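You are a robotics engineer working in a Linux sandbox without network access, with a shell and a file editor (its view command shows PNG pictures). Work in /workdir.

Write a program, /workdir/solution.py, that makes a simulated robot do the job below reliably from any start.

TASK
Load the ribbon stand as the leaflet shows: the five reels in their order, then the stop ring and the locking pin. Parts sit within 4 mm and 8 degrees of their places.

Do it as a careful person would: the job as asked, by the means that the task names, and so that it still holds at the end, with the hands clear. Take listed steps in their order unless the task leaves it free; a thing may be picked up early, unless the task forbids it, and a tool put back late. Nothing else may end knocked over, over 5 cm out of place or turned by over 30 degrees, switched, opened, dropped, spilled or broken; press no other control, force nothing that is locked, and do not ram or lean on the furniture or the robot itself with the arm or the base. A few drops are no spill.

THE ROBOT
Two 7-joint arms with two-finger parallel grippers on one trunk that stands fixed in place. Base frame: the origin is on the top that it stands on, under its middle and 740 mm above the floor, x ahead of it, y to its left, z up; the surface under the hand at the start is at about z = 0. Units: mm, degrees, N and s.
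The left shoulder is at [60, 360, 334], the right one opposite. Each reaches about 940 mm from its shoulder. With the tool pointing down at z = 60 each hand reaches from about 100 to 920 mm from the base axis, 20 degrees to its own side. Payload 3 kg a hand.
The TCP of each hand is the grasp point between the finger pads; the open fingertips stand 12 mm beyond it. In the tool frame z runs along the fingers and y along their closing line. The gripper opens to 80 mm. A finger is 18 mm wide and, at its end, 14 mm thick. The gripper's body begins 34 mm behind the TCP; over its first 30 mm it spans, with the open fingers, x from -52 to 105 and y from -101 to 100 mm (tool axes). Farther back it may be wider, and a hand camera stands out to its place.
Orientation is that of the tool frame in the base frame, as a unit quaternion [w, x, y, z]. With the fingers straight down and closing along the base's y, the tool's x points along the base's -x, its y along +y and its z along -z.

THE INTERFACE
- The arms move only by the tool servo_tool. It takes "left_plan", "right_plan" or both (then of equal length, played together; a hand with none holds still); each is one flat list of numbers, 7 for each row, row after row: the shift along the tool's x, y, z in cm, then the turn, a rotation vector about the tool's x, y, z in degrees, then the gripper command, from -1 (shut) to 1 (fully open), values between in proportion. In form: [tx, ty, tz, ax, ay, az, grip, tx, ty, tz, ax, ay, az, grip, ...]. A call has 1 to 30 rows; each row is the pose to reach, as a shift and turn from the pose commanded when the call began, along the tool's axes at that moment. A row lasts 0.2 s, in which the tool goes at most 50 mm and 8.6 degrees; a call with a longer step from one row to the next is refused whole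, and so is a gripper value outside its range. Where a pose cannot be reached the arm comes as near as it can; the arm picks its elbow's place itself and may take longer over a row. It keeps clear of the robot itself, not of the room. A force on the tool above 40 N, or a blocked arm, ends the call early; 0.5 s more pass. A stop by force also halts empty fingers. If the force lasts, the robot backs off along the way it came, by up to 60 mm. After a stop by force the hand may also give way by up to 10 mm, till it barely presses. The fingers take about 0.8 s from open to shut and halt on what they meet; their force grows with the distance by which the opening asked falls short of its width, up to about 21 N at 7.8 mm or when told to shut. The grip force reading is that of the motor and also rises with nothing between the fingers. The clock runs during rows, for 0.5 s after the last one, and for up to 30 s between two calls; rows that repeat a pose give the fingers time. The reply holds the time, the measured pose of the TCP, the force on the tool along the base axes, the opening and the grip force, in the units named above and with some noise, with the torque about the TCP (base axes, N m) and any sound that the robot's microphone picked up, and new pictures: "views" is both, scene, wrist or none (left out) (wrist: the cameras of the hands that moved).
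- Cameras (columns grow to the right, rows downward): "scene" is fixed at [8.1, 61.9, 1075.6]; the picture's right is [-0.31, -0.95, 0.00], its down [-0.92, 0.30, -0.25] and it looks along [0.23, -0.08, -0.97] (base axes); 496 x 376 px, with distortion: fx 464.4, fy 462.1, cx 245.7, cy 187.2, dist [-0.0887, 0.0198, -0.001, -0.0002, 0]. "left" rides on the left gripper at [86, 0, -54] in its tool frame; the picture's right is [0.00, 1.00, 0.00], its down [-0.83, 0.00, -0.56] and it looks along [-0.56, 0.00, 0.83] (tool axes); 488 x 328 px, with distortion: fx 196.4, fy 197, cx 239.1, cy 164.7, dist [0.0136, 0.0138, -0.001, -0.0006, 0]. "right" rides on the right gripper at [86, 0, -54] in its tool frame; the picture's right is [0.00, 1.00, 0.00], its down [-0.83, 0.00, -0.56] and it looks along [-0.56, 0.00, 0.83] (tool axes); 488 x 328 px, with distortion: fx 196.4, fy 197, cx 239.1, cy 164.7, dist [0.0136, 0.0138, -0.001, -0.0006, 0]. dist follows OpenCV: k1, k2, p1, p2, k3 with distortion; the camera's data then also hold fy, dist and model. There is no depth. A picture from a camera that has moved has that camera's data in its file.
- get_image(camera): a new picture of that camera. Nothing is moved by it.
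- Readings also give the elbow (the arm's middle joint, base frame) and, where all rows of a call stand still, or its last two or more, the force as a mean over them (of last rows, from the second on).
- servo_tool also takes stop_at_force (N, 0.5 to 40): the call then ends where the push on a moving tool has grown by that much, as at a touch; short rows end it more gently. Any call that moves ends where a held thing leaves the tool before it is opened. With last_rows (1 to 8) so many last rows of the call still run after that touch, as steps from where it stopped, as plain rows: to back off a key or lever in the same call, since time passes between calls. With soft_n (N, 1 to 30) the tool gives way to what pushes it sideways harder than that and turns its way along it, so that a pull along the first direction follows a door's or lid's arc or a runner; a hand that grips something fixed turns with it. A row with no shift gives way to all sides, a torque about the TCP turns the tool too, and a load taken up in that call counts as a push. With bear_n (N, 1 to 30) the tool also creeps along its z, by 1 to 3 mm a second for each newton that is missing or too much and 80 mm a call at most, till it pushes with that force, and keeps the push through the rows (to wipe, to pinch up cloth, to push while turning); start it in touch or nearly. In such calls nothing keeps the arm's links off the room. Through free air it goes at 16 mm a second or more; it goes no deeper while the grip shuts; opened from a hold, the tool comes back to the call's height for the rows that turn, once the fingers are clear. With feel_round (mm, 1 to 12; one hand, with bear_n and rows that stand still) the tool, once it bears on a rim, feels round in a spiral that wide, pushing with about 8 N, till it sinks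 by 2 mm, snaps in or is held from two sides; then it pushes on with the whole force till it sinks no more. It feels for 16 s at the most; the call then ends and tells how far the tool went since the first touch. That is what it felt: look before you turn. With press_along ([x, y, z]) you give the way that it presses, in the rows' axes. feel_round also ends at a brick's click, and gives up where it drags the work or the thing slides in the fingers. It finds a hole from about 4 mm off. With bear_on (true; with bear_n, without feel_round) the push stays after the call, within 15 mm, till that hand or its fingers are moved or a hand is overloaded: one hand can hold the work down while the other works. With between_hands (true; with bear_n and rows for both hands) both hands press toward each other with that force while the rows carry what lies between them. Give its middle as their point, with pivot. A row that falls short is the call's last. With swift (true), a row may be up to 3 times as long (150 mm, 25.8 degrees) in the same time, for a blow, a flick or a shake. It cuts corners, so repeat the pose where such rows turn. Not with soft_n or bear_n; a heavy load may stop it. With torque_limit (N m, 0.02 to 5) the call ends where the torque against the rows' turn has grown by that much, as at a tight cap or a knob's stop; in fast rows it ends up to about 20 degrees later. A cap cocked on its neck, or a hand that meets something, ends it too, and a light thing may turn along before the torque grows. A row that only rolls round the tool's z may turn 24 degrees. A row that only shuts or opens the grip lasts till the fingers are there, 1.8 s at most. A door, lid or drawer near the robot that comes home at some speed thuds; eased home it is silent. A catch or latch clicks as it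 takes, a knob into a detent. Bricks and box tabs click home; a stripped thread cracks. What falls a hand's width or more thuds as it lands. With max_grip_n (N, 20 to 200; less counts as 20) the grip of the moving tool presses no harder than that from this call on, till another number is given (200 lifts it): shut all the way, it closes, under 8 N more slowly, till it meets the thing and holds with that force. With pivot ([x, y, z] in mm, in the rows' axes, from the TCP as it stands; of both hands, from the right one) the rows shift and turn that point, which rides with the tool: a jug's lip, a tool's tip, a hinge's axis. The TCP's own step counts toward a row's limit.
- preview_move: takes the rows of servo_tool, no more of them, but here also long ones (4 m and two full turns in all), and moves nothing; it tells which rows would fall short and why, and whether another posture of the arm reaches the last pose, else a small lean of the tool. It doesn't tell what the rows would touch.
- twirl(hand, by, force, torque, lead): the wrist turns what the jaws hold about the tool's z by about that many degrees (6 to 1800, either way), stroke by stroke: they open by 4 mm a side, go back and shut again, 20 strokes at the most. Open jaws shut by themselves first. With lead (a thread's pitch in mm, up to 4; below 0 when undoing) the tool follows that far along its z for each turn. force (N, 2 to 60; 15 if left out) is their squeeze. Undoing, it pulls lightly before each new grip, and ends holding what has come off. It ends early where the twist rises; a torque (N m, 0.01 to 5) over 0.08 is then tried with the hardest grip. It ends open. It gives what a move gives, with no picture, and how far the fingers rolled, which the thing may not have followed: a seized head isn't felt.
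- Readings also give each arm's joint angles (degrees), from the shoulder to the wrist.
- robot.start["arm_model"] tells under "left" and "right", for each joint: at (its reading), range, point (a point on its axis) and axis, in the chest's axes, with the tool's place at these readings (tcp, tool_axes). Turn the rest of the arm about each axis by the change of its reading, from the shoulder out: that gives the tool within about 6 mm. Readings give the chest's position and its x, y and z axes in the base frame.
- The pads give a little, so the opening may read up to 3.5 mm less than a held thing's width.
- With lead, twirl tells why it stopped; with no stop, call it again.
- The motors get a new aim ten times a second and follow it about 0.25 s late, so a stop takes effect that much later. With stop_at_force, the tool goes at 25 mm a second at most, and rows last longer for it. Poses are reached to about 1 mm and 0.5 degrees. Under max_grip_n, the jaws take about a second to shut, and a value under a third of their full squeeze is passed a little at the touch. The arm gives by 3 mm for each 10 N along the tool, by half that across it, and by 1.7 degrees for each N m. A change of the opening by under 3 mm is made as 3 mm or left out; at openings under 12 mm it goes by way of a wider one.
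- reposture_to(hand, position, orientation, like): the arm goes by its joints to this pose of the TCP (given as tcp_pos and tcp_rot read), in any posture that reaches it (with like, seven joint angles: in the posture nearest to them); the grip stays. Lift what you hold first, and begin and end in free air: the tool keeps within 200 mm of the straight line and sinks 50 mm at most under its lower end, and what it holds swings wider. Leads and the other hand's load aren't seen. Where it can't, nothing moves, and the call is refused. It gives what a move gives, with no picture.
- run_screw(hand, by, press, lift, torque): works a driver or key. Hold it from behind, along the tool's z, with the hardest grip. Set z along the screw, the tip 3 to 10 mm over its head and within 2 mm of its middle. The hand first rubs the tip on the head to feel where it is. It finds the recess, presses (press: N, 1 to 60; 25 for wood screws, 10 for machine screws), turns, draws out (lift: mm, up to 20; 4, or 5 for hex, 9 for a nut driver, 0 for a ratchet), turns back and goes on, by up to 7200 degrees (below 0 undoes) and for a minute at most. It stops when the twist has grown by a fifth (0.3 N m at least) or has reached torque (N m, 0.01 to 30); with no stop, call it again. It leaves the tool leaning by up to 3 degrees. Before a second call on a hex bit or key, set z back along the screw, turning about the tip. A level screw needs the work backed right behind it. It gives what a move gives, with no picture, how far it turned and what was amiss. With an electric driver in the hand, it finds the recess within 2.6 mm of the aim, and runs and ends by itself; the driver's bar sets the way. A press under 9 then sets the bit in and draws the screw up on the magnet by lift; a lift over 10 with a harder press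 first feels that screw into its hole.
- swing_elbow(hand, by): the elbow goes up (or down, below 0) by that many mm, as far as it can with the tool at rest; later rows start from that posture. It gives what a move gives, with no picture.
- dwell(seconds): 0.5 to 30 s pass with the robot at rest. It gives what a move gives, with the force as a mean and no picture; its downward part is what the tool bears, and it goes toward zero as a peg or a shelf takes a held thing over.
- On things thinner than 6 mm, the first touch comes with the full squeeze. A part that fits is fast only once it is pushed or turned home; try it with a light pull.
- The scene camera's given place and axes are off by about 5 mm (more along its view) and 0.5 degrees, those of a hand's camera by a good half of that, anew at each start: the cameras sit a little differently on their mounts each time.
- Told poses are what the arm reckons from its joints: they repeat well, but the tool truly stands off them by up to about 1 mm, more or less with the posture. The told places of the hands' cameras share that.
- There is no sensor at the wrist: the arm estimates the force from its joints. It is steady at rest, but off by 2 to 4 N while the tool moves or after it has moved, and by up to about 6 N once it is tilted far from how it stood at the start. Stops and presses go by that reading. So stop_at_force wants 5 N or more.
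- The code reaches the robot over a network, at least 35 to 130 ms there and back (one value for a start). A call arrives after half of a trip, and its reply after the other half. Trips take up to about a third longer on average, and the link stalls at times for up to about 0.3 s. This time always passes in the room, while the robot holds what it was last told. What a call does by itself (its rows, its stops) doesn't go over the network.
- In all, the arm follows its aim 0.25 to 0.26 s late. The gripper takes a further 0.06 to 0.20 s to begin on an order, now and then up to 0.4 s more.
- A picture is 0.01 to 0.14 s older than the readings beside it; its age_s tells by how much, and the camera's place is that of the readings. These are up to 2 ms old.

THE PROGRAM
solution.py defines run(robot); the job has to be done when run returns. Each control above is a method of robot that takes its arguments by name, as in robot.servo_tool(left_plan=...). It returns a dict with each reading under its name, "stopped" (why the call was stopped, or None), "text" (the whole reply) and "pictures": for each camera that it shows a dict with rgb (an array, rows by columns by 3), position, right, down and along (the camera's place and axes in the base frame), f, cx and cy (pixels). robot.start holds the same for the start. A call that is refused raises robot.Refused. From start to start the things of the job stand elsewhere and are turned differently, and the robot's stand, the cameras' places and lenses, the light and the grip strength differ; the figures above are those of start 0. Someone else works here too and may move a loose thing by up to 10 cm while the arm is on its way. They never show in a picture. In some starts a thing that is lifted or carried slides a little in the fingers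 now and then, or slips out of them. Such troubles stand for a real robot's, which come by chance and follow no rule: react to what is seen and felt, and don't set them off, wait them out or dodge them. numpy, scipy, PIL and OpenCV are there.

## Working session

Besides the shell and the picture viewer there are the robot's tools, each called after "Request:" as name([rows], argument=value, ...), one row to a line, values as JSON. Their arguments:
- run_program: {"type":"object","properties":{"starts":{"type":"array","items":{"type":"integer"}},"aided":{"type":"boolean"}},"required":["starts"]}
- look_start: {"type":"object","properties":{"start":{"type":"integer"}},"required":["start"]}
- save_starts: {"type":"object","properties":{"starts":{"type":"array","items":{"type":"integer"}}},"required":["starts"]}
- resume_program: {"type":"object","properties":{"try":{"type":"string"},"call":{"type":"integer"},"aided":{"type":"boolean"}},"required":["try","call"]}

Start 0 reads:
time: 0.0
left_tcp_pos: [551.7, 387.4, 262.8]
left_tcp_rot: [0.0, 0.0, 1.0, 0.0]
left_ft_force: [0.0, 0.0, 0.0]
left_moment: [0.0, 0.0, 0.0]
left_gripper_width: 79.9
left_finger_force: 0.0
left_joint angles: [-3.5, -4.4, 0.4, 134.7, 0.0, 49.7, -3.2]
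left_elbow: [118.0, 363.1, 655.0]
right_tcp_pos: [506.8, -159.1, 343.1]
right_tcp_rot: [0.0, 0.0, 1.0, 0.0]
right_ft_force: [0.0, 0.0, 0.0]
right_moment: [0.0, 0.0, 0.0]
right_gripper_width: 79.9
right_finger_force: 0.1
right_joint angles: [18.2, -10.3, 5.7, 128.6, 1.2, 61.7, 23.3]
right_elbow: [80.0, -345.0, 659.9]
chest position: [0.0, -0.0, 334.0]
chest axes: [[1.0, 0.0, 0.0], [0.0, 1.0, 0.0], [0.0, 0.0, 1.0]]
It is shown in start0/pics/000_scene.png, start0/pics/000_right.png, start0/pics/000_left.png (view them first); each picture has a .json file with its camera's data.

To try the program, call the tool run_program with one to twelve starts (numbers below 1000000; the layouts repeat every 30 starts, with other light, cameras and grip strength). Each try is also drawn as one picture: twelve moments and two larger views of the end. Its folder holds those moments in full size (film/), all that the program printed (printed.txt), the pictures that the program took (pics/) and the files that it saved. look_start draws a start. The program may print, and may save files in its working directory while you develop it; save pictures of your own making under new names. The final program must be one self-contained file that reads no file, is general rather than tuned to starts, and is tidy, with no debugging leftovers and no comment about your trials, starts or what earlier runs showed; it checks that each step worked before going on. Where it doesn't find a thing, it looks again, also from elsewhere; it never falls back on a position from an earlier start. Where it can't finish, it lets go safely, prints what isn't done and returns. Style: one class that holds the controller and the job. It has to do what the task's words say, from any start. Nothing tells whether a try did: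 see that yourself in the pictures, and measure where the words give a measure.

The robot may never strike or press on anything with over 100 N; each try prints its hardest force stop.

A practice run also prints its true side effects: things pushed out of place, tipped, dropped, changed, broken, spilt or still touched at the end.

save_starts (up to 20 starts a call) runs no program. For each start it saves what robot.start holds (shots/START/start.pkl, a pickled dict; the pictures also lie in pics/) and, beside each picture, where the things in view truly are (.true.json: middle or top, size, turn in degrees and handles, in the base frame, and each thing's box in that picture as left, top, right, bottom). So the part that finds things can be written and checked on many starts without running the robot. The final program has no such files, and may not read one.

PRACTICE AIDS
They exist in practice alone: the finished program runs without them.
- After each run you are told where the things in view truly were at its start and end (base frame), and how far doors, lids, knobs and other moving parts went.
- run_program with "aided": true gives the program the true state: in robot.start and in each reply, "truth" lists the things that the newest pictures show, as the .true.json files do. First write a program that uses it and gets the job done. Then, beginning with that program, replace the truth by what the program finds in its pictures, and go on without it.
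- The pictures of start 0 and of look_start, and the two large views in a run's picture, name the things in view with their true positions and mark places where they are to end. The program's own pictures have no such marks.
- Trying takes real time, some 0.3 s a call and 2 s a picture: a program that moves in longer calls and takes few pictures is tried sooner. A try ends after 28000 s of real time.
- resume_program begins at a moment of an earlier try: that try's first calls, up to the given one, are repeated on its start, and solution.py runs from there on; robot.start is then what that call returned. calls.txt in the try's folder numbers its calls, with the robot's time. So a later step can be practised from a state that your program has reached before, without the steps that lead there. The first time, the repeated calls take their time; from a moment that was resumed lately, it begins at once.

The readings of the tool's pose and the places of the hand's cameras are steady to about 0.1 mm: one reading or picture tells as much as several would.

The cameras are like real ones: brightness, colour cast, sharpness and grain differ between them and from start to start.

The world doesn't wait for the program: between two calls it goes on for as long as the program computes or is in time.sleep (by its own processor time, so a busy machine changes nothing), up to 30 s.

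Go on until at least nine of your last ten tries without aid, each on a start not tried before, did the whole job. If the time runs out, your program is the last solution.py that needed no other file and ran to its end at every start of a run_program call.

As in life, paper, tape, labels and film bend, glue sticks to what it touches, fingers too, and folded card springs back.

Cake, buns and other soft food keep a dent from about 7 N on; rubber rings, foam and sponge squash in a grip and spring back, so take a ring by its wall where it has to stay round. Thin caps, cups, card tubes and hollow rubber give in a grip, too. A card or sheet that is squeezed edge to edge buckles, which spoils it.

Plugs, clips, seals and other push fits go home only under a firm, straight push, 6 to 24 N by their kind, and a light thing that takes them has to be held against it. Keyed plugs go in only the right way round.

```bash
cd /workdir; ls -laR . | head -50; cat start0/pics/*.json; nproc; free -g; python3 --version
```

```text
.:
total 16
drwxr-xr-x  4 agent agent 4096 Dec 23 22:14 .
drwxr-xr-x 22 root  root  4096 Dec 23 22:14 ..
drwxr-xr-x  2 agent agent 4096 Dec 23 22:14 pics
drwxr-xr-x  3 agent agent 4096 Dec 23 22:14 start0

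./pics:
total 8
drwxr-xr-x 2 agent agent 4096 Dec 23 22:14 .
drwxr-xr-x 4 agent agent 4096 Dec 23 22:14 ..

./start0:
total 12
drwxr-xr-x 3 agent agent 4096 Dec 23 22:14 .
drwxr-xr-x 4 agent agent 4096 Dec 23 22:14 ..
drwxr-xr-x 2 agent agent 4096 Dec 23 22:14 pics

./start0/pics:
total 700
drwxr-xr-x 2 agent agent   4096 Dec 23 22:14 .
drwxr-xr-x 3 agent agent   4096 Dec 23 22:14 ..
-rw-r--r-- 1 agent agent    270 Jan  1  1970 000_left.json
-rw-r--r-- 1 agent agent 174562 Jan  1  1970 000_left.png
-rw-r--r-- 1 agent agent    273 Jan  1  1970 000_right.json
-rw-r--r-- 1 agent agent 212173 Jan  1  1970 000_right.png
-rw-r--r-- 1 agent agent    272 Jan  1  1970 000_scene.json
-rw-r--r-- 1 agent agent 306472 Jan  1  1970 000_scene.png
{"position": [465.6, 386.9, 317.4], "right": [0.0006, 1.0, -0.0004], "down": [0.827, -0.0003, 0.5622], "along": [0.5622, -0.0007, -0.827], "f": 196.4, "cx": 239.1, "cy": 164.7, "fy": 197.0, "dist": [0.0136, 0.0138, -0.001, -0.0006, 0], "model": "radial", "age_s": 0.015}{"position": [420.6, -159.5, 397.3], "right": [0.0006, 1.0, -0.0005], "down": [0.8273, -0.0003, 0.5617], "along": [0.5617, -0.0008, -0.8273], "f": 196.4, "cx": 239.1, "cy": 164.7, "fy": 197.0, "dist": [0.0136, 0.0138, -0.001, -0.0006, 0], "model": "radial", "age_s": 0.022}{"position": [8.1, 61.9, 1075.6], "right": [-0.3139, -0.9495, 0.0], "down": [-0.9204, 0.3043, -0.2453], "along": [0.2329, -0.077, -0.9695], "f": 464.4, "cx": 245.7, "cy": 187.2, "fy": 462.1, "dist": [-0.0887, 0.0198, -0.001, -0.0002, 0], "model": "radial", "age_s": 0.038}2
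               total        used        free      shared  buff/cache   available
Mem:               3           0           3           0           0           3
Swap:              0           0           0
Python 3.13.15
```

View /workdir/start0/pics/000_scene.png

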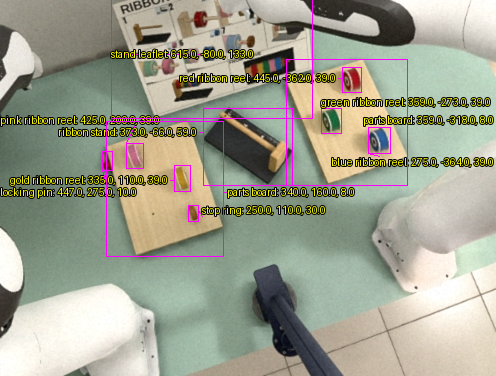

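View /workdir/start0/pics/000_right.png

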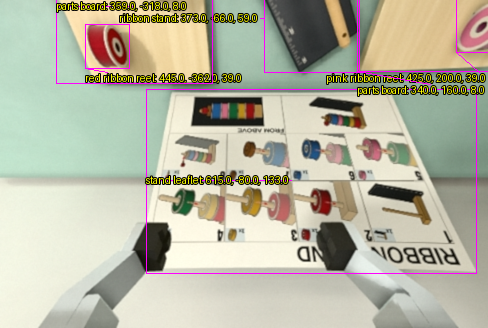

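View /workdir/start0/pics/000_left.png

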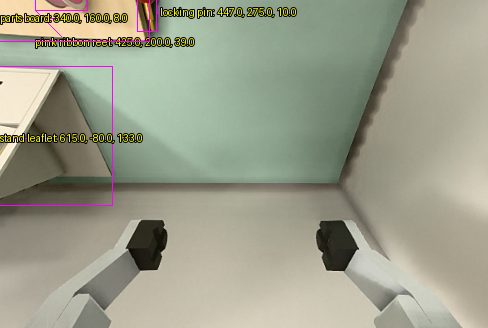

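Request:
save_starts(starts=[0,1,2,3,4,5,6,7,8,9,10,11,12,13,14,15,16,17,18,19])

```text
shots/0: start.pkl, pics/000_scene.true.json, pics/000_right.true.json, pics/000_left.true.json
shots/1: start.pkl, pics/000_scene.true.json, pics/000_right.true.json, pics/000_left.true.json
shots/2: start.pkl, pics/000_scene.true.json, pics/000_right.true.json, pics/000_left.true.json
shots/3: start.pkl, pics/000_scene.true.json, pics/000_right.true.json, pics/000_left.true.json
shots/4: start.pkl, pics/000_scene.true.json, pics/000_right.true.json, pics/000_left.true.json
shots/5: start.pkl, pics/000_scene.true.json, pics/000_right.true.json, pics/000_left.true.json
shots/6: start.pkl, pics/000_scene.true.json, pics/000_right.true.json, pics/000_left.true.json
shots/7: start.pkl, pics/000_scene.true.json, pics/000_right.true.json, pics/000_left.true.json
shots/8: start.pkl, pics/000_scene.true.json, pics/000_right.true.json, pics/000_left.true.json
shots/9: start.pkl, pics/000_scene.true.json, pics/000_right.true.json, pics/000_left.true.json
shots/10: start.pkl, pics/000_scene.true.json, pics/000_right.true.json, pics/000_left.true.json
shots/11: start.pkl, pics/000_scene.true.json, pics/000_right.true.json, pics/000_left.true.json
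shots/12: start.pkl, pics/000_scene.true.json, pics/000_right.true.json, pics/000_left.true.json
shots/13: start.pkl, pics/000_scene.true.json, pics/000_right.true.json, pics/000_left.true.json
shots/14: start.pkl, pics/000_scene.true.json, pics/000_right.true.json, pics/000_left.true.json
shots/15: start.pkl, pics/000_scene.true.json, pics/000_right.true.json, pics/000_left.true.json
shots/16: start.pkl, pics/000_scene.true.json, pics/000_right.true.json, pics/000_left.true.json
shots/17: start.pkl, pics/000_scene.true.json, pics/000_right.true.json, pics/000_left.true.json
shots/18: start.pkl, pics/000_scene.true.json, pics/000_right.true.json, pics/000_left.true.json
shots/19: start.pkl, pics/000_scene.true.json, pics/000_right.true.json, pics/000_left.true.json
```

```bash
cd /workdir; ls shots/0 shots/0/pics; cat shots/0/pics/000_scene.true.json; echo; python3 -c "
import pickle
d=pickle.load(open('shots/0/start.pkl','rb'))
for k,v in d.items():
    if k=='pictures':
        for c,p in v.items(): print(c,{a:(b if a!='rgb' else b.shape) for a,b in p.items()})
    else: print(k,':',v)
"; pip list 2>/dev/null
```

```text
shots/0:
pics
start.pkl

shots/0/pics:
000_left.json
000_left.png
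000_left.true.json
000_right.json
000_right.png
000_right.true.json
000_scene.json
000_scene.png
000_scene.true.json
{"time_s": 0.0, "things": [{"name": "ribbon stand", "centre": [373.0, -66.0, 59.0], "size": [196.0, 104.0, 118.0], "yaw": 35.0, "tilt": 0, "foot_top_z": [0.0, 118.0], "box": [203, 108, 292, 185]}, {"name": "red ribbon reel", "centre": [445.0, -362.0, 39.0], "size": [56.0, 56.0, 26.0], "yaw": -180.0, "tilt": 90, "foot_top_z": [11.0, 67.0], "box": [342, 67, 361, 92]}, {"name": "gold ribbon reel", "centre": [335.0, 110.0, 39.0], "size": [56.0, 56.0, 20.0], "yaw": 180.0, "tilt": 90, "foot_top_z": [11.0, 67.0], "box": [174, 165, 190, 191]}, {"name": "green ribbon reel", "centre": [359.0, -273.0, 39.0], "size": [56.0, 56.0, 26.0], "yaw": -180.0, "tilt": 90, "foot_top_z": [11.0, 67.0], "box": [321, 108, 341, 133]}, {"name": "pink ribbon reel", "centre": [425.0, 200.0, 39.0], "size": [56.0, 56.0, 20.0], "yaw": 180.0, "tilt": 90, "foot_top_z": [11.0, 67.0], "box": [126, 143, 143, 168]}, {"name": "blue ribbon reel", "centre": [275.0, -364.0, 39.0], "size": [56.0, 56.0, 26.0], "yaw": -180.0, "tilt": 90, "foot_top_z": [11.0, 67.0], "box": [368, 127, 390, 153]}, {"name": "stop ring", "centre": [250.0, 110.0, 30.0], "size": [36.0, 36.0, 12.0], "yaw": 180.0, "tilt": 90, "foot_top_z": [12.0, 48.0], "box": [188, 205, 198, 221]}, {"name": "locking pin", "centre": [447.0, 275.0, 10.0], "size": [20.0, 20.0, 46.0], "yaw": -90.0, "tilt": 90, "foot_top_z": [0.0, 20.0], "box": [102, 151, 112, 170]}, {"name": "stand leaflet", "centre": [615.0, -80.0, 133.0], "size": [420.0, 193.0, 265.0], "yaw": -90.0, "tilt": 0, "foot_top_z": [0.0, 265.0], "box": [111, -8, 312, 118]}, {"name": "parts board", "centre": [359.0, -318.0, 8.0], "size": [210.0, 280.0, 16.0], "yaw": -90.0, "tilt": 0, "foot_top_z":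 [0.0, 16.0], "box": [286, 59, 407, 185]}, {"name": "parts board", "centre": [340.0, 160.0, 8.0], "size": [210.0, 280.0, 16.0], "yaw": -90.0, "tilt": 0, "foot_top_z": [0.0, 16.0], "box": [106, 121, 223, 256]}]}
stopped : None
text : time: 0.0
left_tcp_pos: [551.7, 387.4, 262.8]
left_tcp_rot: [0.0, 0.0, 1.0, 0.0]
left_ft_force: [0.0, 0.0, 0.0]
left_moment: [0.0, 0.0, 0.0]
left_gripper_width: 79.9
left_finger_force: 0.0
left_joint angles: [-3.5, -4.4, 0.4, 134.7, 0.0, 49.7, -3.2]
left_elbow: [118.0, 363.1, 655.0]
right_tcp_pos: [506.8, -159.1, 343.1]
right_tcp_rot: [0.0, 0.0, 1.0, 0.0]
right_ft_force: [0.0, 0.0, 0.0]
right_moment: [0.0, 0.0, 0.0]
right_gripper_width: 79.9
right_finger_force: 0.1
right_joint angles: [18.2, -10.3, 5.7, 128.6, 1.2, 61.7, 23.3]
right_elbow: [80.0, -345.0, 659.9]
chest position: [0.0, -0.0, 334.0]
chest axes: [[1.0, 0.0, 0.0], [0.0, 1.0, 0.0], [0.0, 0.0, 1.0]]
time : 0.0
left_tcp_pos : [551.7, 387.4, 262.8]
left_tcp_rot : [0.0, 0.0, 1.0, 0.0]
left_ft_force : [0.0, 0.0, 0.0]
left_moment : [0.0, 0.0, 0.0]
left_gripper_width : 79.9
left_finger_force : 0.0
left_joint angles : [-3.5, -4.4, 0.4, 134.7, 0.0, 49.7, -3.2]
left_elbow : [118.0, 363.1, 655.0]
right_tcp_pos : [506.8, -159.1, 343.1]
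right_tcp_rot : [0.0, 0.0, 1.0, 0.0]
right_ft_force : [0.0, 0.0, 0.0]
right_moment : [0.0, 0.0, 0.0]
right_gripper_width : 79.9
right_finger_force : 0.1
right_joint angles : [18.2, -10.3, 5.7, 128.6, 1.2, 61.7, 23.3]
right_elbow : [80.0, -345.0, 659.9]
chest position : [0.0, -0.0, 334.0]
chest axes : [[1.0, 0.0, 0.0], [0.0, 1.0, 0.0], [0.0, 0.0, 1.0]]
scene {'position': array([   8.1,   61.9, 1075.6]), 'right': array([-0.3139, -0.9495,  0.    ]), 'down': array([-0.9204,  0.3043, -0.2453]), 'along': array([ 0.2329, -0.077 , -0.9695]), 'f': 464.4, 'cx': 245.7, 'cy': 187.2, 'fy': 462.1, 'dist': array([-0.0887,  0.0198, -0.001 , -0.0002,  0.    ]), 'model': 'radial', 'age_s': 0.038, 'rgb': (376, 496, 3)}
right {'position': array([ 420.6, -159.5,  397.3]), 'right': array([ 6.e-04,  1.e+00, -5.e-04]), 'down': array([ 8.273e-01, -3.000e-04,  5.617e-01]), 'along': array([ 5.617e-01, -8.000e-04, -8.273e-01]), 'f': 196.4, 'cx': 239.1, 'cy': 164.7, 'fy': 197.0, 'dist': array([ 0.0136,  0.0138, -0.001 , -0.0006,  0.    ]), 'model': 'radial', 'age_s': 0.022, 'rgb': (328, 488, 3)}
left {'position': array([465.6, 386.9, 317.4]), 'right': array([ 6.e-04,  1.e+00, -4.e-04]), 'down': array([ 8.270e-01, -3.000e-04,  5.622e-01]), 'along': array([ 5.622e-01, -7.000e-04, -8.270e-01]), 'f': 196.4, 'cx': 239.1, 'cy': 164.7, 'fy': 197.0, 'dist': array([ 0.0136,  0.0138, -0.001 , -0.0006,  0.    ]), 'model': 'radial', 'age_s': 0.015, 'rgb': (328, 488, 3)}
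arm_model : {'left': {'at': [-3.54, -4.37, 0.37, 134.67, 0.04, 49.69, -3.19], 'range': [[-164.0, 164.0], [-99.0, 99.0], [-164.0, 164.0], [6.0, 174.0], [-164.0, 164.0], [-33.0, 179.0], [-209.0, 119.0]], 'point': [[60.0, 360.0, 0.0], [60.0, 360.0, 0.0], [36.0, 358.5, 315.1], [118.1, 363.1, 321.4], [463.8, 382.3, 136.0], [463.8, 382.3, 136.0], [551.7, 387.2, 29.0]], 'axis': [[0.0, 0.0, -1.0], [-0.0618, 0.9981, 0.0], [0.0761, 0.0047, -0.9971], [-0.0553, 0.9985, 0.0005], [-0.7615, -0.0425, 0.6468], [-0.0558, 0.9984, 0.0], [-0.0002, 0.0, 1.0]], 'slides': [False, False, False, False, False, False, False], 'tcp': [551.7, 387.2, -71.0], 'tool_axes': [[-1.0, -0.0001, -0.0002], [-0.0001, 1.0, 0.0], [0.0002, 0.0, -1.0]]}, 'right': {'at': [18.22, -10.35, 5.73, 128.61, 1.16, 61.7, 23.31], 'range': [[-164.0, 164.0], [-99.0, 99.0], [-164.0, 164.0], [6.0, 174.0], [-164.0, 164.0], [-33.0, 179.0], [-209.0, 119.0]], 'point': [[60.0, -360.0, 0.0], [60.0, -360.0, 0.0], [6.1, -377.7, 310.9], [80.2, -344.7, 325.6], [426.0, -193.9, 216.1], [426.0, -193.9, 216.1], [506.8, -159.1, 109.1]], 'axis': [[0.0, 0.0, 1.0], [-0.3127, 0.9499, 0.0], [-0.1706, -0.0562, 0.9837], [-0.4044, 0.9144, -0.0179], [0.8086, 0.3483, -0.4743], [-0.3957, 0.9184, -0.0001], [-0.0001, -0.0002, -1.0]], 'slides': [False, False, False, False, False, False, False], 'tcp': [506.8, -159.1, 9.1], 'tool_axes': [[-1.0, 0.0, 0.0001], [0.0, 1.0, -0.0002], [-0.0001, -0.0002, -1.0]]}}
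```

```bash
cd /workdir; mkdir -p v; cat > mont.py <<'E'
import sys,cv2,numpy as np
def mont(ims,cols,out,scale=1):
    ims=[cv2.resize(i,None,fx=scale,fy=scale,interpolation=cv2.INTER_CUBIC) if scale!=1 else i for i in ims]
    h=max(i.shape[0] for i in ims); w=max(i.shape[1] for i in ims)
    rows=(len(ims)+cols-1)//cols
    M=np.zeros((rows*h,cols*w,3),np.uint8)
    for k,i in enumerate(ims):
        M[k//cols*h:k//cols*h+i.shape[0],k%cols*w:k%cols*w+i.shape[1]]=i
    cv2.imwrite(out,M)
if __name__=='__main__':
    mont([cv2.imread(f) for f in sys.argv[4:]],int(sys.argv[2]),sys.argv[1],float(sys.argv[3]))
E
python3 mont.py v/a.png 4 1 shots/{0..11}/pics/000_scene.png
python3 -c "
import json
for s in range(20):
    t=json.load(open(f'shots/{s}/pics/000_scene.true.json'))['things']
    print(s)
    for x in t: print('   ',x['name'],x['centre'],x['size'],x['yaw'],x['tilt'])
" | head -80
```

```text
0
    ribbon stand [373.0, -66.0, 59.0] [196.0, 104.0, 118.0] 35.0 0
    red ribbon reel [445.0, -362.0, 39.0] [56.0, 56.0, 26.0] -180.0 90
    gold ribbon reel [335.0, 110.0, 39.0] [56.0, 56.0, 20.0] 180.0 90
    green ribbon reel [359.0, -273.0, 39.0] [56.0, 56.0, 26.0] -180.0 90
    pink ribbon reel [425.0, 200.0, 39.0] [56.0, 56.0, 20.0] 180.0 90
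    blue ribbon reel [275.0, -364.0, 39.0] [56.0, 56.0, 26.0] -180.0 90
    stop ring [250.0, 110.0, 30.0] [36.0, 36.0, 12.0] 180.0 90
    locking pin [447.0, 275.0, 10.0] [20.0, 20.0, 46.0] -90.0 90
    stand leaflet [615.0, -80.0, 133.0] [420.0, 193.0, 265.0] -90.0 0
    parts board [359.0, -318.0, 8.0] [210.0, 280.0, 16.0] -90.0 0
    parts board [340.0, 160.0, 8.0] [210.0, 280.0, 16.0] -90.0 0
1
    ribbon stand [280.0, -90.0, 59.0] [196.0, 104.0, 118.0] -41.0 0
    red ribbon reel [438.0, -375.0, 39.0] [56.0, 56.0, 26.0] -176.0 90
    gold ribbon reel [315.0, 107.0, 39.0] [56.0, 56.0, 20.0] -170.0 90
    green ribbon reel [347.0, -292.0, 39.0] [56.0, 56.0, 26.0] -176.0 90
    pink ribbon reel [388.0, 211.0, 39.0] [56.0, 56.0, 20.0] -170.0 90
    blue ribbon reel [268.0, -387.0, 39.0] [56.0, 56.0, 26.0] -176.0 90
    locking pin [474.0, 230.0, 10.0] [20.0, 20.0, 46.0] 4.0 90
    stand leaflet [615.0, -80.0, 133.0] [420.0, 193.0, 265.0] -90.0 0
    parts board [350.0, -336.0, 8.0] [210.0, 280.0, 16.0] -86.0 0
2
    ribbon stand [332.0, -67.0, 59.0] [196.0, 104.0, 118.0] 28.0 0
    red ribbon reel [435.0, -343.0, 39.0] [56.0, 56.0, 26.0] -177.0 90
    gold ribbon reel [302.0, 112.0, 39.0] [56.0, 56.0, 20.0] 174.0 90
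    green ribbon reel [345.0, -258.0, 39.0] [56.0, 56.0, 26.0] -177.0 90
    pink ribbon reel [402.0, 191.0, 39.0] [56.0, 56.0, 20.0] 174.0 90
    blue ribbon reel [265.0, -352.0, 39.0] [56.0, 56.0, 26.0] -177.0 90
    stop ring [218.0, 121.0, 30.0] [36.0, 36.0, 12.0] 174.0 90
    locking pin [258.0, 207.0, 28.0] [20.0, 20.0, 46.0] -96.0 0
    stand leaflet [609.0, -78.0, 133.0] [420.0, 193.0, 265.0] -89.0 0
    parts board [348.0, -303.0, 8.0] [210.0, 280.0, 16.0] -87.0 0
3
    ribbon stand [323.0, -116.0, 59.0] [196.0, 104.0, 118.0] -155.0 0
    red ribbon reel [388.0, -411.0, 39.0] [56.0, 56.0, 26.0] 180.0 90
    gold ribbon reel [275.0, 55.0, 39.0] [56.0, 56.0, 20.0] 177.0 90
    green ribbon reel [303.0, -320.0, 39.0] [56.0, 56.0, 26.0] 180.0 90
    pink ribbon reel [369.0, 140.0, 39.0] [56.0, 56.0, 20.0] 177.0 90
    blue ribbon reel [218.0, -410.0, 39.0] [56.0, 56.0, 26.0] 180.0 90
    stop ring [190.0, 60.0, 30.0] [36.0, 36.0, 12.0] 177.0 90
    locking pin [285.0, 278.0, 10.0] [20.0, 20.0, 46.0] -61.0 90
    stand leaflet [559.0, -96.0, 133.0] [420.0, 193.0, 265.0] -91.0 0
    parts board [282.0, 105.0, 8.0] [210.0, 280.0, 16.0] -93.0 0
4
    ribbon stand [280.0, -95.0, 59.0] [196.0, 104.0, 118.0] 156.0 0
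    red ribbon reel [427.0, -373.0, 39.0] [56.0, 56.0, 26.0] 177.0 90
    gold ribbon reel [323.0, 97.0, 39.0] [56.0, 56.0, 20.0] -175.0 90
    green ribbon reel [346.0, -279.0, 39.0] [56.0, 56.0, 26.0] 177.0 90
    pink ribbon reel [405.0, 194.0, 39.0] [56.0, 56.0, 20.0] -175.0 90
    blue ribbon reel [257.0, -365.0, 39.0] [56.0, 56.0, 26.0] 177.0 90
    stop ring [239.0, 90.0, 30.0] [36.0, 36.0, 12.0] -175.0 90
    locking pin [466.0, 238.0, 10.0] [20.0, 20.0, 46.0] 171.0 90
    stand leaflet [615.0, -80.0, 133.0] [420.0, 193.0, 265.0] -90.0 0
    parts board [324.0, 147.0, 8.0] [210.0, 280.0, 16.0] -85.0 0
5
    ribbon stand [323.0, -86.0, 59.0] [196.0, 104.0, 118.0] 158.0 0
    red ribbon reel [428.0, -372.0, 39.0] [56.0, 56.0, 26.0] -173.0 90
    gold ribbon reel [324.0, 113.0, 39.0] [56.0, 56.0, 20.0] -165.0 90
    green ribbon reel [332.0, -294.0, 39.0] [56.0, 56.0, 26.0] -173.0 90
    pink ribbon reel [388.0, 223.0, 39.0] [56.0, 56.0, 20.0] -165.0 90
    blue ribbon reel [259.0, -394.0, 39.0] [56.0, 56.0, 26.0] -173.0 90
    stop ring [242.0, 91.0, 30.0] [36.0, 36.0, 12.0] -165.0 90
    locking pin [425.0, -33.0, 10.0] [20.0, 20.0, 46.0] -160.0 90
    stand leaflet [615.0, -80.0, 133.0] [420.0, 193.0, 265.0] -90.0 0
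6
    ribbon stand [313.0, -93.0, 59.0] [196.0, 104.0, 118.0] 167.0 0
    red ribbon reel [434.0, -379.0, 39.0] [56.0, 56.0, 26.0] -176.0 90
    gold ribbon reel [297.0, 120.0, 39.0] [56.0, 56.0, 20.0] -180.0 90
    green ribbon reel [343.0, -296.0, 39.0] [56.0, 56.0, 26.0] -176.0 90
    pink ribbon reel [387.0, 211.0, 39.0] [56.0, 56.0, 20.0] -180.0 90
    blue ribbon reel [265.0, -392.0, 39.0] [56.0, 56.0, 26.0] -176.0 90
    stop ring [212.0, 119.0, 30.0] [36.0, 36.0, 12.0] -180.0 90
    locking pin [370.0, 38.0, 10.0] [20.0, 20.0, 46.0] -94.0 90
    stand leaflet [615.0, -94.0, 133.0] [420.0, 193.0, 265.0] -90.0 0
7
    ribbon stand [367.0, -135.0, 59.0] [196.0, 104.0, 118.0] -98.0 0
    red ribbon reel [389.0, -439.0, 39.0] [56.0, 56.0, 26.0] 178.0 90
    gold ribbon reel [285.0, 60.0, 39.0] [56.0, 56.0, 20.0] 180.0 90
    green ribbon reel [308.0, -346.0, 39.0] [56.0, 56.0, 26.0] 178.0 90Exception ignored on flushing sys.stdout:
BrokenPipeError: [Errno 32] Broken pipe
```

View /workdir/v/a.png

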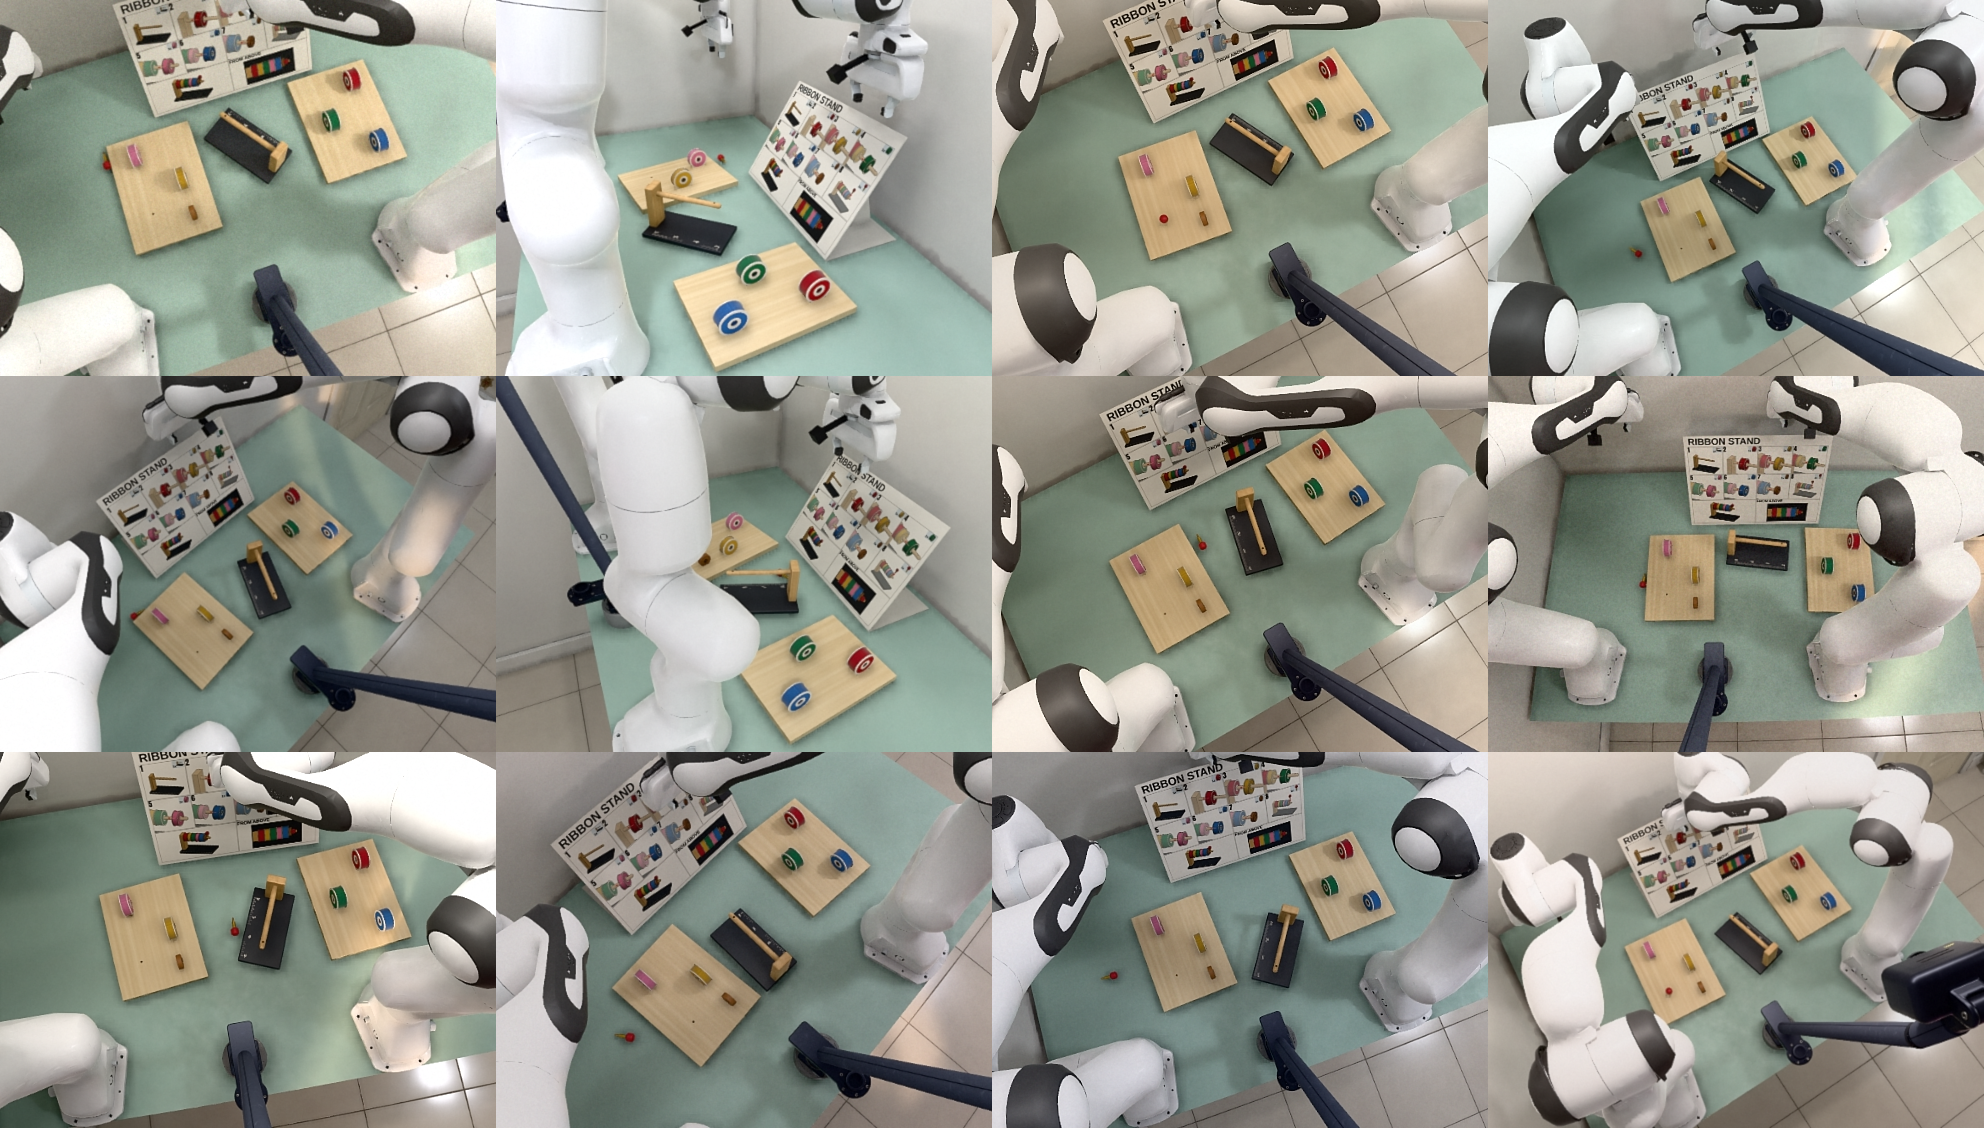

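Request:
save_starts(starts=[20,21,22,23,24,25,26,27,28,29])

```text
shots/20: start.pkl, pics/000_scene.true.json, pics/000_right.true.json, pics/000_left.true.json
shots/21: start.pkl, pics/000_scene.true.json, pics/000_right.true.json, pics/000_left.true.json
shots/22: start.pkl, pics/000_scene.true.json, pics/000_right.true.json, pics/000_left.true.json
shots/23: start.pkl, pics/000_scene.true.json, pics/000_right.true.json, pics/000_left.true.json
shots/24: start.pkl, pics/000_scene.true.json, pics/000_right.true.json, pics/000_left.true.json
shots/25: start.pkl, pics/000_scene.true.json, pics/000_right.true.json, pics/000_left.true.json
shots/26: start.pkl, pics/000_scene.true.json, pics/000_right.true.json, pics/000_left.true.json
shots/27: start.pkl, pics/000_scene.true.json, pics/000_right.true.json, pics/000_left.true.json
shots/28: start.pkl, pics/000_scene.true.json, pics/000_right.true.json, pics/000_left.true.json
shots/29: start.pkl, pics/000_scene.true.json, pics/000_right.true.json, pics/000_left.true.json
```

Request:
look_start(start=1)

```text
time: 0.0
left_tcp_pos: [527.4, 422.5, 300.6]
left_tcp_rot: [-0.001, -0.001, 1.0, -0.001]
left_ft_force: [0.0, 0.0, 0.0]
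left_moment: [0.0, 0.0, 0.0]
left_gripper_width: 80.0
left_finger_force: 0.0
left_joint angles: [-8.1, -10.8, 0.4, 135.7, 0.2, 55.1, -7.7]
left_elbow: [82.1, 361.8, 660.1]
right_tcp_pos: [640.9, -205.6, 310.1]
right_tcp_rot: [0.0, 0.0, 1.0, 0.0]
right_ft_force: [0.0, 0.0, 0.0]
right_moment: [0.0, 0.0, 0.0]
right_gripper_width: 80.0
right_finger_force: 0.0
right_joint angles: [9.1, 10.2, 6.2, 108.7, -1.2, 61.1, 15.7]
right_elbow: [193.8, -329.9, 629.9]
chest position: [0.1, -0.1, 334.1]
chest axes: [[1.0, 0.0, 0.0], [0.0, 1.0, 0.0], [0.0, 0.0, 1.0]]
pictures: runs/003_start1/pics/000_scene.png, runs/003_start1/pics/000_right.png, runs/003_start1/pics/000_left.png
```

```bash
cd /workdir; python3 - <<'E'
import json,glob,pickle,numpy as np
for s in range(30):
    T={}
    for c in ['scene','left','right']:
        for x in json.load(open(f'shots/{s}/pics/000_{c}.true.json'))['things']:
            n=x['name']
            if n=='parts board': n+=('L' if x['centre'][1]>-100 else 'R')
            T[n]=x
    d=pickle.load(open(f'shots/{s}/start.pkl','rb'))
    def f(n):
        if n not in T: return '--'
        x=T[n]; return '%d,%d,%d/%d/%d'%(*x['centre'],x['yaw'],x['tilt'])
    print(s,'st',f('ribbon stand'),'pin',f('locking pin'),'lf',f('stand leaflet'),'bL',f('parts boardL'),'bR',f('parts boardR'),'ring',f('stop ring'),'| cam',d['pictures']['scene']['position'].round(), 'base',d['arm_model']['left']['point'][0],d['arm_model']['right']['point'][0],d['chest position'],np.round(d['left_tcp_pos']),np.round(d['right_tcp_pos']))
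E
python3 mont.py v/a.png 4 1 shots/{12..23}/pics/000_scene.png
python3 mont.py v/b.png 4 1 shots/{24..29}/pics/000_scene.png shots/{24..29}/pics/000_right.png
```

```text
0 st 373,-66,59/35/0 pin 447,275,10/-90/90 lf 615,-80,133/-90/0 bL 340,160,8/-90/0 bR 359,-318,8/-90/0 ring 250,110,30/180/90 | cam [   8.   62. 1076.] base [60.0, 360.0, 0.0] [60.0, -360.0, 0.0] [0.0, -0.0, 334.0] [552. 387. 263.] [ 507. -159.  343.]
1 st 280,-90,59/-41/0 pin 474,230,10/4/90 lf 615,-80,133/-90/0 bL -- bR 350,-336,8/-86/0 ring -- | cam [ 118. -816.  562.] base [60.0, 360.0, 0.0] [60.0, -360.0, 0.0] [0.1, -0.1, 334.1] [527. 422. 301.] [ 641. -206.  310.]
2 st 332,-67,59/28/0 pin 258,207,28/-96/0 lf 609,-78,133/-89/0 bL -- bR 348,-303,8/-87/0 ring 218,121,30/174/90 | cam [  27.  116. 1081.] base [60.0, 360.0, 0.0] [60.0, -360.0, 0.0] [0.1, -0.0, 334.1] [572. 306. 352.] [ 515. -116.  310.]
3 st 323,-116,59/-155/0 pin 285,278,10/-61/90 lf 559,-96,133/-91/0 bL 282,105,8/-93/0 bR -- ring 190,60,30/177/90 | cam [-44. 104. 988.] base [60.0, 360.0, 0.0] [60.0, -360.0, 0.0] [0.0, 0.0, 333.9] [494. 170. 346.] [ 568. -216.  353.]
4 st 280,-95,59/156/0 pin 466,238,10/171/90 lf 615,-80,133/-90/0 bL 324,147,8/-85/0 bR -- ring 239,90,30/-175/90 | cam [ 74. 184. 965.] base [60.0, 360.0, 0.0] [60.0, -360.0, 0.0] [0.1, 0.1, 334.2] [480. 291. 288.] [ 625. -148.  344.]
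5 st 323,-86,59/158/0 pin 425,-33,10/-160/90 lf 615,-80,133/-90/0 bL -- bR -- ring 242,91,30/-165/90 | cam [ -22. -749.  733.] base [60.0, 360.0, 0.0] [60.0, -360.0, 0.0] [-0.1, -0.1, 333.9] [543. 333. 359.] [534. -90. 359.]
6 st 313,-93,59/167/0 pin 370,38,10/-94/90 lf 615,-94,133/-90/0 bL -- bR -- ring 212,119,30/-180/90 | cam [  15.  129. 1115.] base [60.0, 360.0, 0.0] [60.0, -360.0, 0.0] [0.0, -0.0, 333.8] [519. 398. 342.] [480. -75. 360.]
7 st 367,-135,59/-98/0 pin 277,227,10/-96/90 lf 565,-130,133/-90/0 bL -- bR -- ring 200,60,30/-180/90 | cam [ -28.  -54. 1068.] base [60.0, 360.0, 0.0] [60.0, -360.0, 0.0] [-0.1, 0.1, 334.0] [593. 260. 341.] [ 644. -250.  287.]
8 st 302,-107,59/158/0 pin 317,-27,10/89/90 lf 609,-74,133/-91/0 bL 329,175,8/-83/0 bR 344,-335,8/-84/0 ring 246,114,30/-173/90 | cam [ -20.    6. 1095.] base [60.0, 360.0, 0.0] [60.0, -360.0, 0.0] [0.1, 0.1, 334.0] [532. 365. 362.] [ 506. -121.  310.]
9 st 274,-94,59/-3/0 pin 349,260,10/-146/90 lf 615,-130,133/-90/0 bL 318,92,8/-87/0 bR 350,-373,8/-95/0 ring 230,38,30/-177/90 | cam [  76.  150. 1022.] base [60.0, 360.0, 0.0] [60.0, -360.0, 0.0] [0.2, 0.0, 333.9] [491. 263. 265.] [ 540. -189.  290.]
10 st 231,-93,59/146/0 pin 310,370,10/86/90 lf 615,-80,133/-90/0 bL 315,155,8/-87/0 bR -- ring 227,101,30/-177/90 | cam [  64.   81. 1032.] base [60.0, 360.0, 0.0] [60.0, -360.0, 0.0] [0.0, -0.0, 333.8] [480. 328. 268.] [ 662. -111.  286.]
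11 st 284,-74,59/15/0 pin 269,211,28/-95/0 lf 603,-83,133/-90/0 bL 326,167,8/-95/0 bR 345,-312,8/-90/0 ring 232,124,30/175/90 | cam [-114.  228. 1356.] base [60.0, 360.0, 0.0] [60.0, -360.0, 0.0] [-0.0, -0.1, 334.0] [505. 345. 345.] [577. -91. 289.]
12 st 360,-45,59/156/0 pin 264,254,28/-78/0 lf 608,-22,133/-91/0 bL 331,228,8/-78/0 bR 343,-289,8/-85/0 ring 254,160,30/-168/90 | cam [  27.  142. 1089.] base [60.0, 360.0, 0.0] [60.0, -360.0, 0.0] [-0.1, -0.1, 334.0] [530. 410. 318.] [532. -34. 316.]
13 st 316,-68,59/-18/0 pin 423,202,10/80/90 lf 565,-80,133/-90/0 bL 265,181,8/0/0 bR -- ring 314,91,30/-90/90 | cam [  18.   92. 1111.] base [60.0, 360.0, 0.0] [60.0, -360.0, 0.0] [-0.1, -0.0, 333.9] [532. 432. 276.] [485. -13. 284.]
14 st 369,-45,59/-175/0 pin 261,406,10/1/90 lf 616,-103,133/-91/0 bL -- bR -- ring 250,110,30/180/90 | cam [ -10.   43. 1055.] base [60.0, 360.0, 0.0] [60.0, -360.0, 0.0] [0.0, -0.0, 334.0] [541. 432. 317.] [ 672. -151.  338.]
15 st 277,-45,59/145/0 pin 265,244,28/-97/0 lf 615,-30,133/-90/0 bL 320,197,8/-97/0 bR -- ring 224,158,30/173/90 | cam [  96.   81. 1039.] base [60.0, 360.0, 0.0] [60.0, -360.0, 0.0] [-0.1, -0.1, 333.9] [496. 351. 305.] [632. -56. 340.]
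16 st 280,-78,59/-145/0 pin 506,331,10/-51/90 lf 613,-83,133/-91/0 bL 326,167,8/-94/0 bR -- ring 233,123,30/176/90 | cam [  18.  160. 1009.] base [60.0, 360.0, 0.0] [60.0, -360.0, 0.0] [0.2, 0.0, 333.9] [437. 356. 352.] [ 676. -163.  282.]
17 st 351,8,59/25/0 pin 480,147,8/-65/78 lf 615,20,133/-90/0 bL 320,255,8/-91/0 bR -- ring 229,207,30/179/90 | cam [128. 205. 986.] base [60.0, 360.0, 0.0] [60.0, -360.0, 0.0] [-0.1, 0.0, 333.9] [427. 368. 365.] [669. -37. 353.]
18 st 365,-119,59/-96/0 pin 271,330,10/93/90 lf 611,-133,133/-91/0 bL 342,108,8/-90/0 bR 339,-374,8/-81/0 ring 252,57,30/-180/90 | cam [  45.    0. 1044.] base [60.0, 360.0, 0.0] [60.0, -360.0, 0.0] [0.1, -0.1, 333.8] [580. 220. 284.] [ 553. -161.  293.]
19 st 257,-136,59/152/0 pin 481,103,10/170/90 lf 615,-130,133/-90/0 bL 329,103,8/-81/0 bR 354,-369,8/-94/0 ring 247,40,30/-171/90 | cam [   7.  -43. 1042.] base [60.0, 360.0, 0.0] [60.0, -360.0, 0.0] [0.1, 0.0, 334.0] [558. 191. 351.] [ 561. -211.  346.]
20 st 264,-88,59/22/0 pin 494,87,10/-114/90 lf 615,-80,133/-90/0 bL 342,166,8/-99/0 bR -- ring 245,131,30/171/90 | cam [ -44.  119. 1311.] base [60.0, 360.0, 0.0] [60.0, -360.0, 0.0] [0.2, 0.0, 334.2] [468. 238. 317.] [ 658. -147.  333.]
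21 st 342,-34,59/42/0 pin 489,250,10/180/90 lf 609,-30,133/-89/0 bL 341,212,8/-87/0 bR 339,-284,8/-83/0 ring 254,157,30/-177/90 | cam [  68.  216. 1070.] base [60.0, 360.0, 0.0] [60.0, -360.0, 0.0] [0.3, -0.0, 334.0] [498. 416. 349.] [544. -19. 294.]
22 st 249,-21,59/-10/0 pin 284,30,16/-30/112 lf 565,-30,133/-90/0 bL 277,219,8/-84/0 bR -- ring 192,160,30/-174/90 | cam [   6.  161. 1108.] base [60.0, 360.0, 0.0] [60.0, -360.0, 0.0] [0.1, -0.1, 334.0] [435. 512. 353.] [534.  37. 305.]
23 st 320,-82,59/16/0 pin 268,212,28/-93/0 lf 608,-97,133/-91/0 bL 326,170,8/-93/0 bR -- ring 234,124,30/177/90 | cam [  66.   99. 1040.] base [60.0, 360.0, 0.0] [60.0, -360.0, 0.0] [0.1, -0.1, 334.1] [488. 337. 332.] [ 623. -141.  329.]
24 st 291,-87,59/-165/0 pin 317,397,10/8/90 lf 615,-72,133/-90/0 bL 328,159,8/-78/0 bR 350,-339,8/-86/0 ring 251,91,30/-168/90 | cam [  61.   94. 1065.] base [60.0, 360.0, 0.0] [60.0, -360.0, 0.0] [-0.0, -0.0, 334.1] [576. 334. 260.] [ 497. -160.  342.]
25 st 298,-79,59/-110/0 pin 567,309,10/133/90 lf 615,-80,133/-90/0 bL 342,175,8/-99/0 bR -- ring 245,139,30/171/90 | cam [  90.  -70. 1086.] base [60.0, 360.0, 0.0] [60.0, -360.0, 0.0] [0.0, 0.0, 334.0] [525. 399. 332.] [ 585. -136.  356.]
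26 st 285,-69,59/7/0 pin 291,410,10/175/90 lf 615,-80,133/-90/0 bL 323,165,8/-90/0 bR -- ring 233,115,30/180/90 | cam [-93.   6. 892.] base [60.0, 360.0, 0.0] [60.0, -360.0, 0.0] [0.1, -0.1, 333.8] [548. 315. 325.] [ 644. -146.  358.]
27 st 197,-127,59/139/0 pin 508,271,10/130/90 lf 562,-170,133/-91/0 bL 264,113,8/-95/0 bR 301,-360,8/-91/0 ring 170,71,30/175/90 | cam [  28.  -27. 1078.] base [60.0, 360.0, 0.0] [60.0, -360.0, 0.0] [-0.0, -0.0, 334.0] [563. 177. 265.] [ 516. -171.  325.]
28 st 328,-154,59/-178/0 pin 211,142,28/-100/0 lf 565,-141,133/-89/0 bL 263,93,8/-100/0 bR 301,-361,8/-93/0 ring 166,59,30/170/90 | cam [  54.   59. 1007.] base [60.0, 360.0, 0.0] [60.0, -360.0, 0.0] [0.1, 0.2, 334.0] [498. 182. 312.] [ 600. -311.  261.]
29 st 244,-60,59/160/0 pin 266,188,28/-89/0 lf 615,-80,133/-90/0 bL 326,149,8/-89/0 bR 348,-304,8/-96/0 ring 237,97,30/-179/90 | cam [  90.  206. 1009.] base [60.0, 360.0, 0.0] [60.0, -360.0, 0.0] [-0.2, -0.1, 333.8] [494. 320. 259.] [ 571. -148.  308.]
```

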